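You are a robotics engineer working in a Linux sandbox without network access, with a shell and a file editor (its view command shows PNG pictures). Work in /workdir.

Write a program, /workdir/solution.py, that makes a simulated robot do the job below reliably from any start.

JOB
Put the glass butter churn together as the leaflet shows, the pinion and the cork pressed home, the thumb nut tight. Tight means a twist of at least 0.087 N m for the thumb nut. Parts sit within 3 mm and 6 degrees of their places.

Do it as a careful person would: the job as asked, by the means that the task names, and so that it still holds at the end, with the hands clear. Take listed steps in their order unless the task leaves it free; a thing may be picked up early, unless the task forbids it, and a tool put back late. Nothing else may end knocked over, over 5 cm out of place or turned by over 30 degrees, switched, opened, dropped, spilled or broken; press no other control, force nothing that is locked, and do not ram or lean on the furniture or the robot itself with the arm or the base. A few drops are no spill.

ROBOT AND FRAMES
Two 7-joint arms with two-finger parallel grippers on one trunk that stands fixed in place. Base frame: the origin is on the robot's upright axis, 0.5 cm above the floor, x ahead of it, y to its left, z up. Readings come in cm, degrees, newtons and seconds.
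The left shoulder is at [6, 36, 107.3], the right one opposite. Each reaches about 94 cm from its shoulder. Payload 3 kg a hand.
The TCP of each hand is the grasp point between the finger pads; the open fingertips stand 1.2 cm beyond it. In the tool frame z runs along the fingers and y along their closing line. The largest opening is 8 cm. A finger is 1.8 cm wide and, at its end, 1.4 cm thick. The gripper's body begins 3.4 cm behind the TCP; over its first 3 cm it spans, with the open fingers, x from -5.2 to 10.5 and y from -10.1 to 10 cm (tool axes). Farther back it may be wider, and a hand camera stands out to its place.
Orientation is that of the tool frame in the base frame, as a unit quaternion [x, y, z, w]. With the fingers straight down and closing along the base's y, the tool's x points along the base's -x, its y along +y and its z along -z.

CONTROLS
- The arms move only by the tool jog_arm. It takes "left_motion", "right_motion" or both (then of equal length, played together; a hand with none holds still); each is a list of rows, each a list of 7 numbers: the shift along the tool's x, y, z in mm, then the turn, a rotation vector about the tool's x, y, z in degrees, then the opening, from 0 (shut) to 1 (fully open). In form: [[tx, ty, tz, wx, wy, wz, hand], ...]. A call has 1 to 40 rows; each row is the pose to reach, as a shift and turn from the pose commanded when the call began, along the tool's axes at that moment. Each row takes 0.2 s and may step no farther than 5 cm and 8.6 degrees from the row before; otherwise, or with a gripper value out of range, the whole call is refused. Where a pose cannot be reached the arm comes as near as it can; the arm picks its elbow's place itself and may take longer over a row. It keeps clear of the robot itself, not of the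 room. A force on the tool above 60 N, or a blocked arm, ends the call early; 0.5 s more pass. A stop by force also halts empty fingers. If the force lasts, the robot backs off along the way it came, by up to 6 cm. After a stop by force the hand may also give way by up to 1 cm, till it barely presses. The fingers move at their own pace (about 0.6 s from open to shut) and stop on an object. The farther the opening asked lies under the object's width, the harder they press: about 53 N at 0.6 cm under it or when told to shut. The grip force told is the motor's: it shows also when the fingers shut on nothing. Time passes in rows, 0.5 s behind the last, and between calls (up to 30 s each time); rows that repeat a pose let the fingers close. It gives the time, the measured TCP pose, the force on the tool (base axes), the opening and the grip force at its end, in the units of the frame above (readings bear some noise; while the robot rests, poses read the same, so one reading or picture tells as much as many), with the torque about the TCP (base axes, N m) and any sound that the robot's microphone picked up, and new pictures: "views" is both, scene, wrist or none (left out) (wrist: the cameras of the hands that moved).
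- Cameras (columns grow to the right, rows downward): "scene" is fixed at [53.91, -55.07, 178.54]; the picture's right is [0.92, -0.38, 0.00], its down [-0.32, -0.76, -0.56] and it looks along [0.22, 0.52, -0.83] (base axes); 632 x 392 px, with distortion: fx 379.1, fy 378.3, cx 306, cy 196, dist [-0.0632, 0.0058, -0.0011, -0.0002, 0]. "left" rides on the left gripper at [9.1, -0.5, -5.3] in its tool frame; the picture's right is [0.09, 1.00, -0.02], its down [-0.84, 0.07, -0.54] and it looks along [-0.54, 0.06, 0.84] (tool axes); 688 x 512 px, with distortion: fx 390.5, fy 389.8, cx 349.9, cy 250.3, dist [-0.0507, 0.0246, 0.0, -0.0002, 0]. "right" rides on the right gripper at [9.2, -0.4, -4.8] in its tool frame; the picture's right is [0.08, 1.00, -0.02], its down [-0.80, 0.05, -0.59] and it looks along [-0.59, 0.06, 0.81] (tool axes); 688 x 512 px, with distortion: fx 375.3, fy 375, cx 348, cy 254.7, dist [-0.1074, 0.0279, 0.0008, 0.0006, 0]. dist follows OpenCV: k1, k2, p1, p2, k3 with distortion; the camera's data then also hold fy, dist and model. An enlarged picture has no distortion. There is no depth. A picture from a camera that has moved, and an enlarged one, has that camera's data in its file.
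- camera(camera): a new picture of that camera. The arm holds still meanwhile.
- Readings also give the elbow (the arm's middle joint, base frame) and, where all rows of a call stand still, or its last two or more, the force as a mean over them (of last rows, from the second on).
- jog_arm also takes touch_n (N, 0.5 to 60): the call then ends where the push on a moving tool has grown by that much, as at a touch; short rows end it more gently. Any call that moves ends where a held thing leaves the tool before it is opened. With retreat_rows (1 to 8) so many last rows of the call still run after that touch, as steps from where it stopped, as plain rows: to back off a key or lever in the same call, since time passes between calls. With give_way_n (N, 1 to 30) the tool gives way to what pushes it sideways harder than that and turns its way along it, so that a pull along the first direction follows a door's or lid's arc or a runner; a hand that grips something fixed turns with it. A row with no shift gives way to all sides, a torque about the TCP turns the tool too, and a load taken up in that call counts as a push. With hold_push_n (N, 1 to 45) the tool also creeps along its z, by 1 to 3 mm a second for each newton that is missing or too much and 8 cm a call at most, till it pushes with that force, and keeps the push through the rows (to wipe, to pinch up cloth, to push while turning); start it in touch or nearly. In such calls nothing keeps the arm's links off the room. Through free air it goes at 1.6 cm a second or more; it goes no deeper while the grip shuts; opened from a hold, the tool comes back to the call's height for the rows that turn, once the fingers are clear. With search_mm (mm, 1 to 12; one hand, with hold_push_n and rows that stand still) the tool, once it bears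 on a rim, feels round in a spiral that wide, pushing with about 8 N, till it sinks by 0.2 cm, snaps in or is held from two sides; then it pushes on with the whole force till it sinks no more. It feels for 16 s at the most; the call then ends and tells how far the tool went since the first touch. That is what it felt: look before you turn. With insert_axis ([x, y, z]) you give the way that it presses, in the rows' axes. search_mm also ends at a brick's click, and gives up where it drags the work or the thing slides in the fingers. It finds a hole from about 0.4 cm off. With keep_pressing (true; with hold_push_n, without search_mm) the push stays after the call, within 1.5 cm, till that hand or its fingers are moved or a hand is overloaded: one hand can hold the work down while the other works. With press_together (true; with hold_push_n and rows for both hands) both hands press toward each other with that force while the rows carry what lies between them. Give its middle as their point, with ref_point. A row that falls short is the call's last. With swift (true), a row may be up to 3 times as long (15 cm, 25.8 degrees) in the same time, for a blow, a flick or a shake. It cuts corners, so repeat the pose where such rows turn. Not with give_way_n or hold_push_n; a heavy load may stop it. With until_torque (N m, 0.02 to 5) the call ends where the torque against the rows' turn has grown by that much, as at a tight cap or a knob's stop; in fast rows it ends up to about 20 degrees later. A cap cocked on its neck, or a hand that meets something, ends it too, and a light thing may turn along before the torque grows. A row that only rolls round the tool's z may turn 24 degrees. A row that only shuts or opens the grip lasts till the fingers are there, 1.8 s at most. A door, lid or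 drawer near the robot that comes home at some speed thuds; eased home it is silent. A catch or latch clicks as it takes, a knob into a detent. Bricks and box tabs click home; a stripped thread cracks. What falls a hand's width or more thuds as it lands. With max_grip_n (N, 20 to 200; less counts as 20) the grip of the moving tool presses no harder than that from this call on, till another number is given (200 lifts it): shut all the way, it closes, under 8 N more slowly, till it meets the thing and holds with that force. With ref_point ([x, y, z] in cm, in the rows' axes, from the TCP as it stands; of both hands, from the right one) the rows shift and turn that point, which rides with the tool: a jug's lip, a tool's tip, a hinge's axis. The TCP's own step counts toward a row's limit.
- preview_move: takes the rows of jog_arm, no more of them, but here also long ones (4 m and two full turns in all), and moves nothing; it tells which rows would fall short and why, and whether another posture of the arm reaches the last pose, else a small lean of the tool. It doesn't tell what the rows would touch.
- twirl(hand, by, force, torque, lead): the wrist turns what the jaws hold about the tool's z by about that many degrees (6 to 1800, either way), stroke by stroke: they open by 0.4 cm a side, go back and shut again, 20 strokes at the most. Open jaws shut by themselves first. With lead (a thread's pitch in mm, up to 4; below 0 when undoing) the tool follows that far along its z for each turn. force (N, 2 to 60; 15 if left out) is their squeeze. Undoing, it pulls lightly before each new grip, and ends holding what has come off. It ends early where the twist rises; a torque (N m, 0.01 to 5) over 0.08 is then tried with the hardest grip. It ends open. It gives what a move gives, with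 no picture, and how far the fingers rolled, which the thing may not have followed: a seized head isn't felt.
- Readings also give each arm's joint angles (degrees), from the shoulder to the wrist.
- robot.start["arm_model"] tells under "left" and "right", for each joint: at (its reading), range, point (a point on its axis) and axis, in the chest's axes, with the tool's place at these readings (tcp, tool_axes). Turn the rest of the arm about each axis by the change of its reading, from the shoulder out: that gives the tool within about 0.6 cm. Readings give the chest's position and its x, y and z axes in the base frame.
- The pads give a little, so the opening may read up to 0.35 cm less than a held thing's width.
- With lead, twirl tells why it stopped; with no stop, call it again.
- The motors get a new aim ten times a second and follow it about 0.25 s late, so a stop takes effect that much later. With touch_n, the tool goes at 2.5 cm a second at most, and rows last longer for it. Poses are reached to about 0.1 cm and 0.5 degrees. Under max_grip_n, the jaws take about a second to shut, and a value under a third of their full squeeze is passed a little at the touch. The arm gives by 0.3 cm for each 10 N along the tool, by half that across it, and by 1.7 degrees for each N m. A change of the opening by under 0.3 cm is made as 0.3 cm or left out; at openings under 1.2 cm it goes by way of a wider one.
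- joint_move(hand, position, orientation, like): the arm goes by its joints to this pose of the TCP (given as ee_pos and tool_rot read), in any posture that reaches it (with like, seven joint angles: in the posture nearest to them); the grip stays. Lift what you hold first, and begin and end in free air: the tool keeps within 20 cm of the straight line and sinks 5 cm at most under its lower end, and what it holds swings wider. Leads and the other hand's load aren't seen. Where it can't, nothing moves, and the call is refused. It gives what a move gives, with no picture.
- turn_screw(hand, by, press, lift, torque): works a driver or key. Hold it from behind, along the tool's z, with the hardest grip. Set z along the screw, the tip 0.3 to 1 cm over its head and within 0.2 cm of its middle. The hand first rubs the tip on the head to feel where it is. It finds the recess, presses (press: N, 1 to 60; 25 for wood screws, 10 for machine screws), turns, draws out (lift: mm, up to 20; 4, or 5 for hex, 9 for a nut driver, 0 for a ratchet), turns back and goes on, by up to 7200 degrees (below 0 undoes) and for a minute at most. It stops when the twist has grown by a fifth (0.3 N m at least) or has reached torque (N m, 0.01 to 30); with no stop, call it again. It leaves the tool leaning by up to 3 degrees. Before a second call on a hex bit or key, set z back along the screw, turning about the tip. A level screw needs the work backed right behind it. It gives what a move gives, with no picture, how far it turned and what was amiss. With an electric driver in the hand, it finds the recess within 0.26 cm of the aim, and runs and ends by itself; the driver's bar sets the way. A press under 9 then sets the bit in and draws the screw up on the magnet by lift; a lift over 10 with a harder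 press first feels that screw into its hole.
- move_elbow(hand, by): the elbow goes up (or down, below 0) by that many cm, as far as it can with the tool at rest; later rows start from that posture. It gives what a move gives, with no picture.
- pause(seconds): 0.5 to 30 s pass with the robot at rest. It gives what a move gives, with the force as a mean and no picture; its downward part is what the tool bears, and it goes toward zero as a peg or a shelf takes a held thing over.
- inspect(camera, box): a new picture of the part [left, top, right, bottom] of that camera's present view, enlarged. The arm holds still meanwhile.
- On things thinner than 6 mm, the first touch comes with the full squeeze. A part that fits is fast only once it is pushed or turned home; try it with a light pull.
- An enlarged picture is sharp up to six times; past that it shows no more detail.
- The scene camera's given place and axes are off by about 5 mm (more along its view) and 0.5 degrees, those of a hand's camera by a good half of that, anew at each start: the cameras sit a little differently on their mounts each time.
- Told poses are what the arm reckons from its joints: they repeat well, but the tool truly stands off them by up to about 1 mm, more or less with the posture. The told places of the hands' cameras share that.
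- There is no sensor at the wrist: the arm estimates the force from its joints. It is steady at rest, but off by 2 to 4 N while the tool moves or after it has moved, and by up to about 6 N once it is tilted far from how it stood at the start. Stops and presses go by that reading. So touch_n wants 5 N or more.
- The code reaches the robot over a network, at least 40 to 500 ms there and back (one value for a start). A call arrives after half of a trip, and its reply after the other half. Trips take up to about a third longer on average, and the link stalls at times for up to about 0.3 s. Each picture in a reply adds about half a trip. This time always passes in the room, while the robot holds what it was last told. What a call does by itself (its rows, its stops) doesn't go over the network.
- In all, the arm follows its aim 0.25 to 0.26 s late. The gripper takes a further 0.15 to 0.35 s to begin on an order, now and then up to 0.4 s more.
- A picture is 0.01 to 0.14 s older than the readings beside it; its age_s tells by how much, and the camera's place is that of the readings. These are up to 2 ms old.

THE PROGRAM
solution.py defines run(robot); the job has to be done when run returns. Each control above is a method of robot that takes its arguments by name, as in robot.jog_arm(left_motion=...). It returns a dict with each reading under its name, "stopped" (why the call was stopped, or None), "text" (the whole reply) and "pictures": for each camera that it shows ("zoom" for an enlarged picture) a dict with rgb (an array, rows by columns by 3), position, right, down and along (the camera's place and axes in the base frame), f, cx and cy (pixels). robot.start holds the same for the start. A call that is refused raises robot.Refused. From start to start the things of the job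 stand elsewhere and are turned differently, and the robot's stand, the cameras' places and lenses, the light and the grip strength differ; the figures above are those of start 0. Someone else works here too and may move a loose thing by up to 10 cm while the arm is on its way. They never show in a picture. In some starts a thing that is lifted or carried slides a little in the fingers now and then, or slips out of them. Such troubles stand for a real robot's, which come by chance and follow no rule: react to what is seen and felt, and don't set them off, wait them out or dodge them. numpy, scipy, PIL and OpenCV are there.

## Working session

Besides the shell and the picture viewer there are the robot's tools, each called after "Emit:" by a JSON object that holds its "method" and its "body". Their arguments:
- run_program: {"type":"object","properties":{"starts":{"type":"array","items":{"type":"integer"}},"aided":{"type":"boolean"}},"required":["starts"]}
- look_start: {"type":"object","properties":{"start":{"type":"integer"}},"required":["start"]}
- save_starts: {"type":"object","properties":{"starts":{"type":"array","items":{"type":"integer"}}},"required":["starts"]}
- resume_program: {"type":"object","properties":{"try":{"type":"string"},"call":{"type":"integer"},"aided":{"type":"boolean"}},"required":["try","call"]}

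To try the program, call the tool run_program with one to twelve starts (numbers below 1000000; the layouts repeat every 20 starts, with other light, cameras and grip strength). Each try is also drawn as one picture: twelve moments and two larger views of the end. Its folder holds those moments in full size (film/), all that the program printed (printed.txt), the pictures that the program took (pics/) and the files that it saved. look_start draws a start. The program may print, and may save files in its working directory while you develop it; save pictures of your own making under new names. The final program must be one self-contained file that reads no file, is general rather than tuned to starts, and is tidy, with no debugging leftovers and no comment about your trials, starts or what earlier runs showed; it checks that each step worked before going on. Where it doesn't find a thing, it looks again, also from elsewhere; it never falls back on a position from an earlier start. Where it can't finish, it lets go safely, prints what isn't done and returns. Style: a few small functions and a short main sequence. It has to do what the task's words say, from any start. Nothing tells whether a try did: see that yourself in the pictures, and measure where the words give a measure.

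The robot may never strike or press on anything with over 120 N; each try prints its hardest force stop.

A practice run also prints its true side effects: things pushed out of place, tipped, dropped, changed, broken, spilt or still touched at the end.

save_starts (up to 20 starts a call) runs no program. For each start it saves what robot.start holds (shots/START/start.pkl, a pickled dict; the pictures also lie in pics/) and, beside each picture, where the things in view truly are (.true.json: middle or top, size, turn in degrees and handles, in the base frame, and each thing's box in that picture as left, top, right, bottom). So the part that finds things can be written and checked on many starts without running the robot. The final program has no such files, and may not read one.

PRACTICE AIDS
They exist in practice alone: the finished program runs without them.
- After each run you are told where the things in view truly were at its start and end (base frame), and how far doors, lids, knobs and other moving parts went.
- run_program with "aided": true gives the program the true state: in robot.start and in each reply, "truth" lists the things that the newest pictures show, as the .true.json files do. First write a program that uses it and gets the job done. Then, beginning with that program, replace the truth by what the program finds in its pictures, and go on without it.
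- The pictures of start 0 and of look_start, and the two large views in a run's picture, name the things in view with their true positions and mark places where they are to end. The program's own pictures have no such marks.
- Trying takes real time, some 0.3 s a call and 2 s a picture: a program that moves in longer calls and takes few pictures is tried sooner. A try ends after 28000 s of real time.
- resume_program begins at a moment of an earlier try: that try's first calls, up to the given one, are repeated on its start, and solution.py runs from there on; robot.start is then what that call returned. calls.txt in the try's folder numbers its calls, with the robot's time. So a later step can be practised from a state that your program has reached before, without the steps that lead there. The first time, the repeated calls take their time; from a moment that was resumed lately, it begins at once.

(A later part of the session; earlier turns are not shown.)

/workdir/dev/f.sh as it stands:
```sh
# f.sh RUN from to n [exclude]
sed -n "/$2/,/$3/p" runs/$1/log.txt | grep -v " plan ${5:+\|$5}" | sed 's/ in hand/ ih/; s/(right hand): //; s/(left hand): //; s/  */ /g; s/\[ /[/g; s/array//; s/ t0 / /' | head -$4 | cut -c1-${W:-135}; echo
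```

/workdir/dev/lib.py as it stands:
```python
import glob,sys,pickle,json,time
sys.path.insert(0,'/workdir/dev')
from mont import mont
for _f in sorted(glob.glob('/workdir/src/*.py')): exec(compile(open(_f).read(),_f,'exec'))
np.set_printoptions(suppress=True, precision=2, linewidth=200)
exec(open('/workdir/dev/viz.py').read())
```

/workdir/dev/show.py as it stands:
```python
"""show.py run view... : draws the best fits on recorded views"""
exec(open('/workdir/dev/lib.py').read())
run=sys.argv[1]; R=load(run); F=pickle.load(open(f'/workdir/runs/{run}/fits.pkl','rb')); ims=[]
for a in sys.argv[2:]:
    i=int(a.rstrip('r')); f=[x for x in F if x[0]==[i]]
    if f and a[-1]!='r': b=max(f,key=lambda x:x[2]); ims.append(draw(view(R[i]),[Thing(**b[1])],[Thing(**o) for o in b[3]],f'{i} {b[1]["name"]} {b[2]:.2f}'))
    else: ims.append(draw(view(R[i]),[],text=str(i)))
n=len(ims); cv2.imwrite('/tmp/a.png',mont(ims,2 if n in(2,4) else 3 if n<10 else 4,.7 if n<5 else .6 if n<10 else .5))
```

Emit:
{"method": "resume_program", "body": {"try": "021_start47", "call": 574}}

```text
start 47: the program ran to its end; ended at 747 s after 15 calls; force stops 0; side effects: none; picture: runs/025_start47/film.png
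truly, at the start (base frame, cm): butter churn jar middle [72.3, 1.1, 93.3], turned 23.0 degrees; churn paddle middle [71.8, 36.4, 96.0], turned -74.0 degrees; churn lid middle [66.7, 23.2, 90.7], turned 20.0 degrees; crank wheel middle [69.5, -22.4, 92.0], turned 150.0 degrees; steel washer middle [72.5, -30.9, 88.9], turned 0.0 degrees; cork bung middle [72.4, -13.1, 89.1], turned 36.0 degrees; brass pinion middle [61.8, -13.0, 88.7], turned 116.0 degrees; thumb nut middle [62.5, -32.5, 88.6], turned -176.0 degrees; churn gear board middle [67.7, -22.5, 87.8], turned -90.0 degrees; churn lid board middle [69.4, 29.5, 88.5], turned -94.0 degrees; apple ring middle [85.2, -26.4, 87.1], turned -3.0 degrees; apple ring middle [85.1, -19.2, 87.1], turned -3.0 degrees; apple ring middle [85.0, -12.0, 87.1], turned -3.0 degrees
truly, at the end (base frame, cm): 
15 [ 74.11   6.15 102.75] [-0.7, 0.7, 14.6] [-0.04, 0.17, 0.18] 1.9 [] None
3 [ 74.11   6.15 102.75] [-0.1, 1.7, 2.3] [-0.05, 0.12, 0.19] 1.9 [] None
regrip [ 73.75   6.51 102.69] [-0.2, 0.4, 0.4] [0.12, 0.03, 0.17] 1.9 [] None
15 [ 73.73   6.53 102.65] [-3.2, -2.5, 14.9] [0.02, 0.0, 0.26] 1.9 [] None
30 [ 73.72   6.55 102.24] [-4.8, -4.1, 28.8] [-0.07, 0.04, 0.24] 1.9 ['heard: snap'] None
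45 [ 73.72   6.55 102.23] [-5.5, -5.9, 44.6] [-0.22, 0.16, 0.21] 1.9 [] None
3 [ 73.76   6.56 102.24] [-0.7, -1.2, 3.1] [0.12, -0.04, 0.24] 1.9 [] None
[ WARN:0@63.727] global loadsave.cpp:1063 imwrite_ Unsupported depth image for selected encoder is fallbacked to CV_8U.
```

View /workdir/runs/025_start47/side.png

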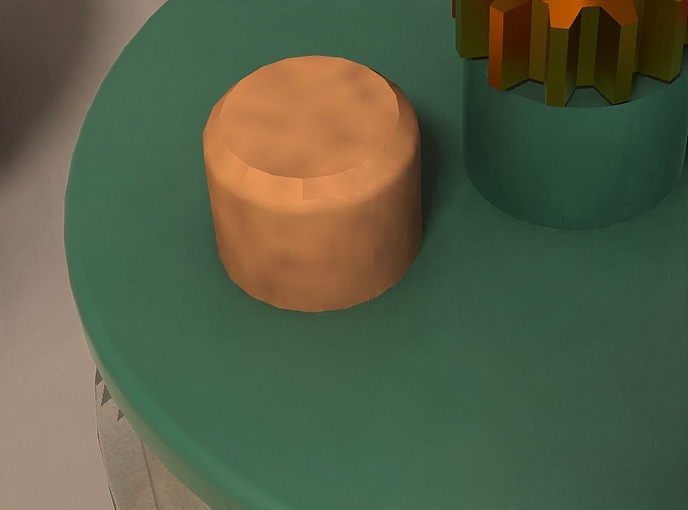

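```bash
cd /workdir; python3 dev/show.py 021_start47 $(grep -A3 "check_seat *paddle" runs/021_start47/log.txt | grep -o ' v[0-9]*' | tr -d 'v' | tr '\n' ' '); cp /tmp/a.png /tmp/b.png;  grep -A3 "check_seat *paddle" runs/021_start47/log.txt | tr -s ' '; grep -A4 "check_seat *lid" runs/021_start49/log.txt | tr -s ' '; grep -A4 "check_seat *nut" runs/021_start50/log.txt | tr -s ' ';  W=150 bash dev/f.sh 021_start50 "check_seat *lid" "PRINT" 22
```

```text
 72 #63 > check_seat paddle
 74 #66 glance jar[72.19 1.07 86.8 ] y-0 t0.0 ERR[-0.11 -0.03 0. ] y-23 t0 v27 (jar q0.69)
 74 #67 glance v28 (paddle q0.42) true [72.1, 1.4, 96.0] t2
 74 #67 SEAT paddle None
 150 #112 > check_seat lid
 153 #115 glance lid[68. 8.94 95.93] y-3 t0.7 ERR[ 0. -0.06 -0.07] y-0 t0 v33 (lid q0.85)
 153 #116 glance v34 (lid q0.39) true [68.0, 9.0, 98.8] t0
 153 #116 SEAT lid None
 153 #116 > install pinion
 364 #334 > check_seat nut
 366 #338 glance lid[73.54 -3.72 97.76] y5 t0.0 ERR[ 0.04 -0.02 0.16] y0 t0 v119 (lid q0.65)
 366 #339 glance v120 (nut q0.28) true [71.6, -0.1, 100.0] t0
 366 #339 SEAT nut None
 366 #339 > screw_nut 
 112 #101 > check_seat lid
 114 #104 glance lid[73.6 -3.77 97.61] y6 t0.1 ERR[0. -0.07 0.01] y1 v34 (lid q0.84)
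 114 #105 glance v35 (lid q0.49) true [73.6, -3.7, 100.5] t0
 114 #105 SEAT lid None
 114 #105 > install pinion
 118 #106 > scan pinion wheel washer nut cork
 120 #109 glance pinion[68.47 -17.96 86.53] y19 t0.0 ERR[-0.03 -0.06 0.43] y150 v37 (pinion q0.93)
 120 #110 glance wheel[73.44 -27.82 87.5 ] y107 t0.0 ERR[-0.06 -0.02 0.3 ] y-0 v38 (wheel q0.84)
 120 #111 glance washer[77.99 -36.32 87.17] y0 t0.0 ERR[-0.01 -0.02 0.17] y166 t7 v39 (washer q0.60)
 120 #112 glance nut[67.6 -34.42 86.27] y-0 t0.0 ERR[0. 0.08 0.17] y-120 v40 (nut q0.81)
 120 #113 glance cork[77.28 -18.51 86.68] y-0 t0.0 ERR[-0.02 -0.11 0.38] y-57 v41 (cork q0.78)
 120 #113 > pick pinion 16.10 35
 126 #116 glance pinion[68.51 -17.96 86.38] y19 t0.1 ERR[0.01 -0.06 0.28] y150 v42 (pinion q0.92)
 127 #118 glance pinion[68.56 -17.95 86.32] y19 t0.4 ERR[0.06 -0.05 0.22] y150 v43 (pinion q0.90)
 127 #118 examine pinion[68.49 -17.96 86.16] y19 t0.6 ERR[-0.01 -0.06 0.06] y150 
 131 #122 settle 0.07 2
 134 #125 check_hold pinion[68.54 -17.94 88.92] y19 t0.3 ERR[0.04 -0.04 0.22] y151 q0.81 v[44] gap 1.73 ih [-0.81 0.02 1.16]
 134 #125 > thread_on pinion 5.54
 138 #128 glance v45 (lid q0.41) true [73.6, -3.7, 100.5] t0
 138 #128 > scan lid
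 140 #131 glance v47 (lid q0.25) true [73.6, -3.7, 100.5] t0
 140 #132 glance v48 (lid q0.34) true [73.6, -3.7, 100.5] t0
```

View /tmp/b.png

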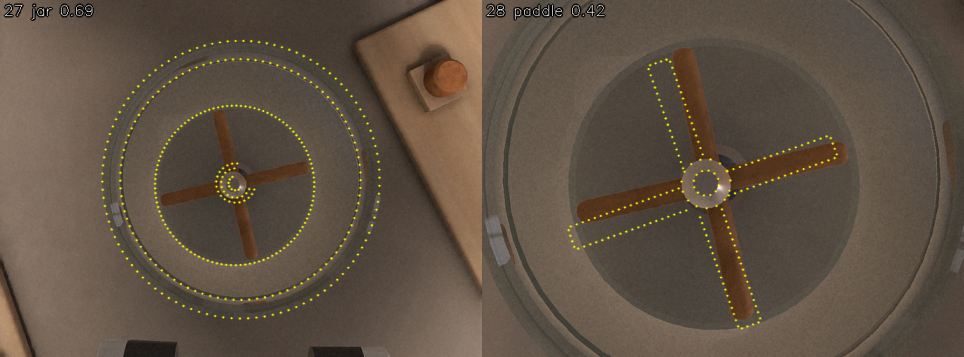

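```bash
cd /workdir && python3 dev/show.py 021_start50 34 35 45 47 119 120;  W=150 bash dev/f.sh 021_start50 "install *washer" "check_seat *nut" 60 "scan\|settle\|glance v" | grep -v "^ *$" | tail -32
```

```text
 293 #267 glance lid[73.53 -3.71 97.79] y5 t0.0 ERR[0.03 -0.01 0.19] y-0 v88 (lid q0.90)
 293 #268 glance washer[77.51 -3.33 102.36] y5 t0.2 ERR[0.01 -0.03 0.26] y164 v89 (washer q0.95)
 293 #268 SEAT washer (([-0.07, 0.04, 0.12]), np.float64(0.2))
 293 #268 > install nut
 293 #268 > pick nut 1.47 35
 300 #272 glance nut[67.65 -34.49 86.24] y-0 t0.1 ERR[0.05 0.01 0.14] y-120 v90 (nut q0.73)
 301 #274 glance nut[67.63 -34.47 86.24] y0 t0.4 ERR[0.03 0.03 0.14] y-120 v91 (nut q0.64)
 301 #274 examine nut[67.64 -34.49 86.28] y0 t0.7 ERR[0.04 0.01 0.18] y-120 
 306 #279 check_hold nut[67.65 -34.46 89.02] y0 t1.5 ERR[0.05 0.04 0.42] y-119 q0.73 v[92] gap 2.28 ih [-0.86 -0.03 1.17]
 306 #279 > thread_on nut 14.50
 312 #283 glance v93 (lid q0.47) true [73.5, -3.7, 100.5] t0
 315 #287 glance v95 (lid q0.47) true [73.5, -3.7, 100.5] t0
 315 #288 glance v96 (lid q0.18) true [73.5, -3.7, 100.5] t0
 315 #289 glance v97 (lid q0.23) true [73.5, -3.7, 100.5] t0
 318 #292 glance v99 (lid q0.45) true [73.5, -3.7, 100.5] t0
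 318 #293 glance v100 (lid q0.24) true [73.5, -3.7, 100.5] t0
 322 #296 glance v102 (lid q0.47) true [73.5, -3.7, 100.5] t0
 322 #297 glance v103 (lid q0.34) true [73.5, -3.7, 100.5] t0
 322 #298 glance v104 (lid q0.25) true [73.5, -3.7, 100.5] t0
 325 #301 glance v106 (lid q0.40) true [73.5, -3.7, 100.5] t0
 325 #302 glance v107 (lid q0.22) true [73.5, -3.7, 100.5] t0
 325 #303 glance v108 (lid q0.22) true [73.5, -3.7, 100.5] t0
 333 #308 glance v111 (lid q0.27) true [73.5, -3.7, 100.5] t0
 343 #316 PRINT could not find the lid
 343 #316 > recover 
 343 #316 > install nut
 343 #316 > thread_on nut 14.50
 348 #319 glance lid[73.55 -3.7 97.77] y116 t0.0 ERR[0.05 -0. 0.17] y111 v116 (lid q0.52)
 348 #320 find_entry [71.74 -0.06 103.58] ('q0.28 v[117]', ([77.57, -3.34, 103.49]))
 352 #323 check_hold nut[71.77 -0.1 108.15] y13 t0.6 ERR[0.07 0. 0.45] y-119 t1 q0.71 v[118] gap 2.28 ih [-0.86 -0.01 1.16]
 361 #332 lower -0.41 
 364 #334 > check_seat nut
```

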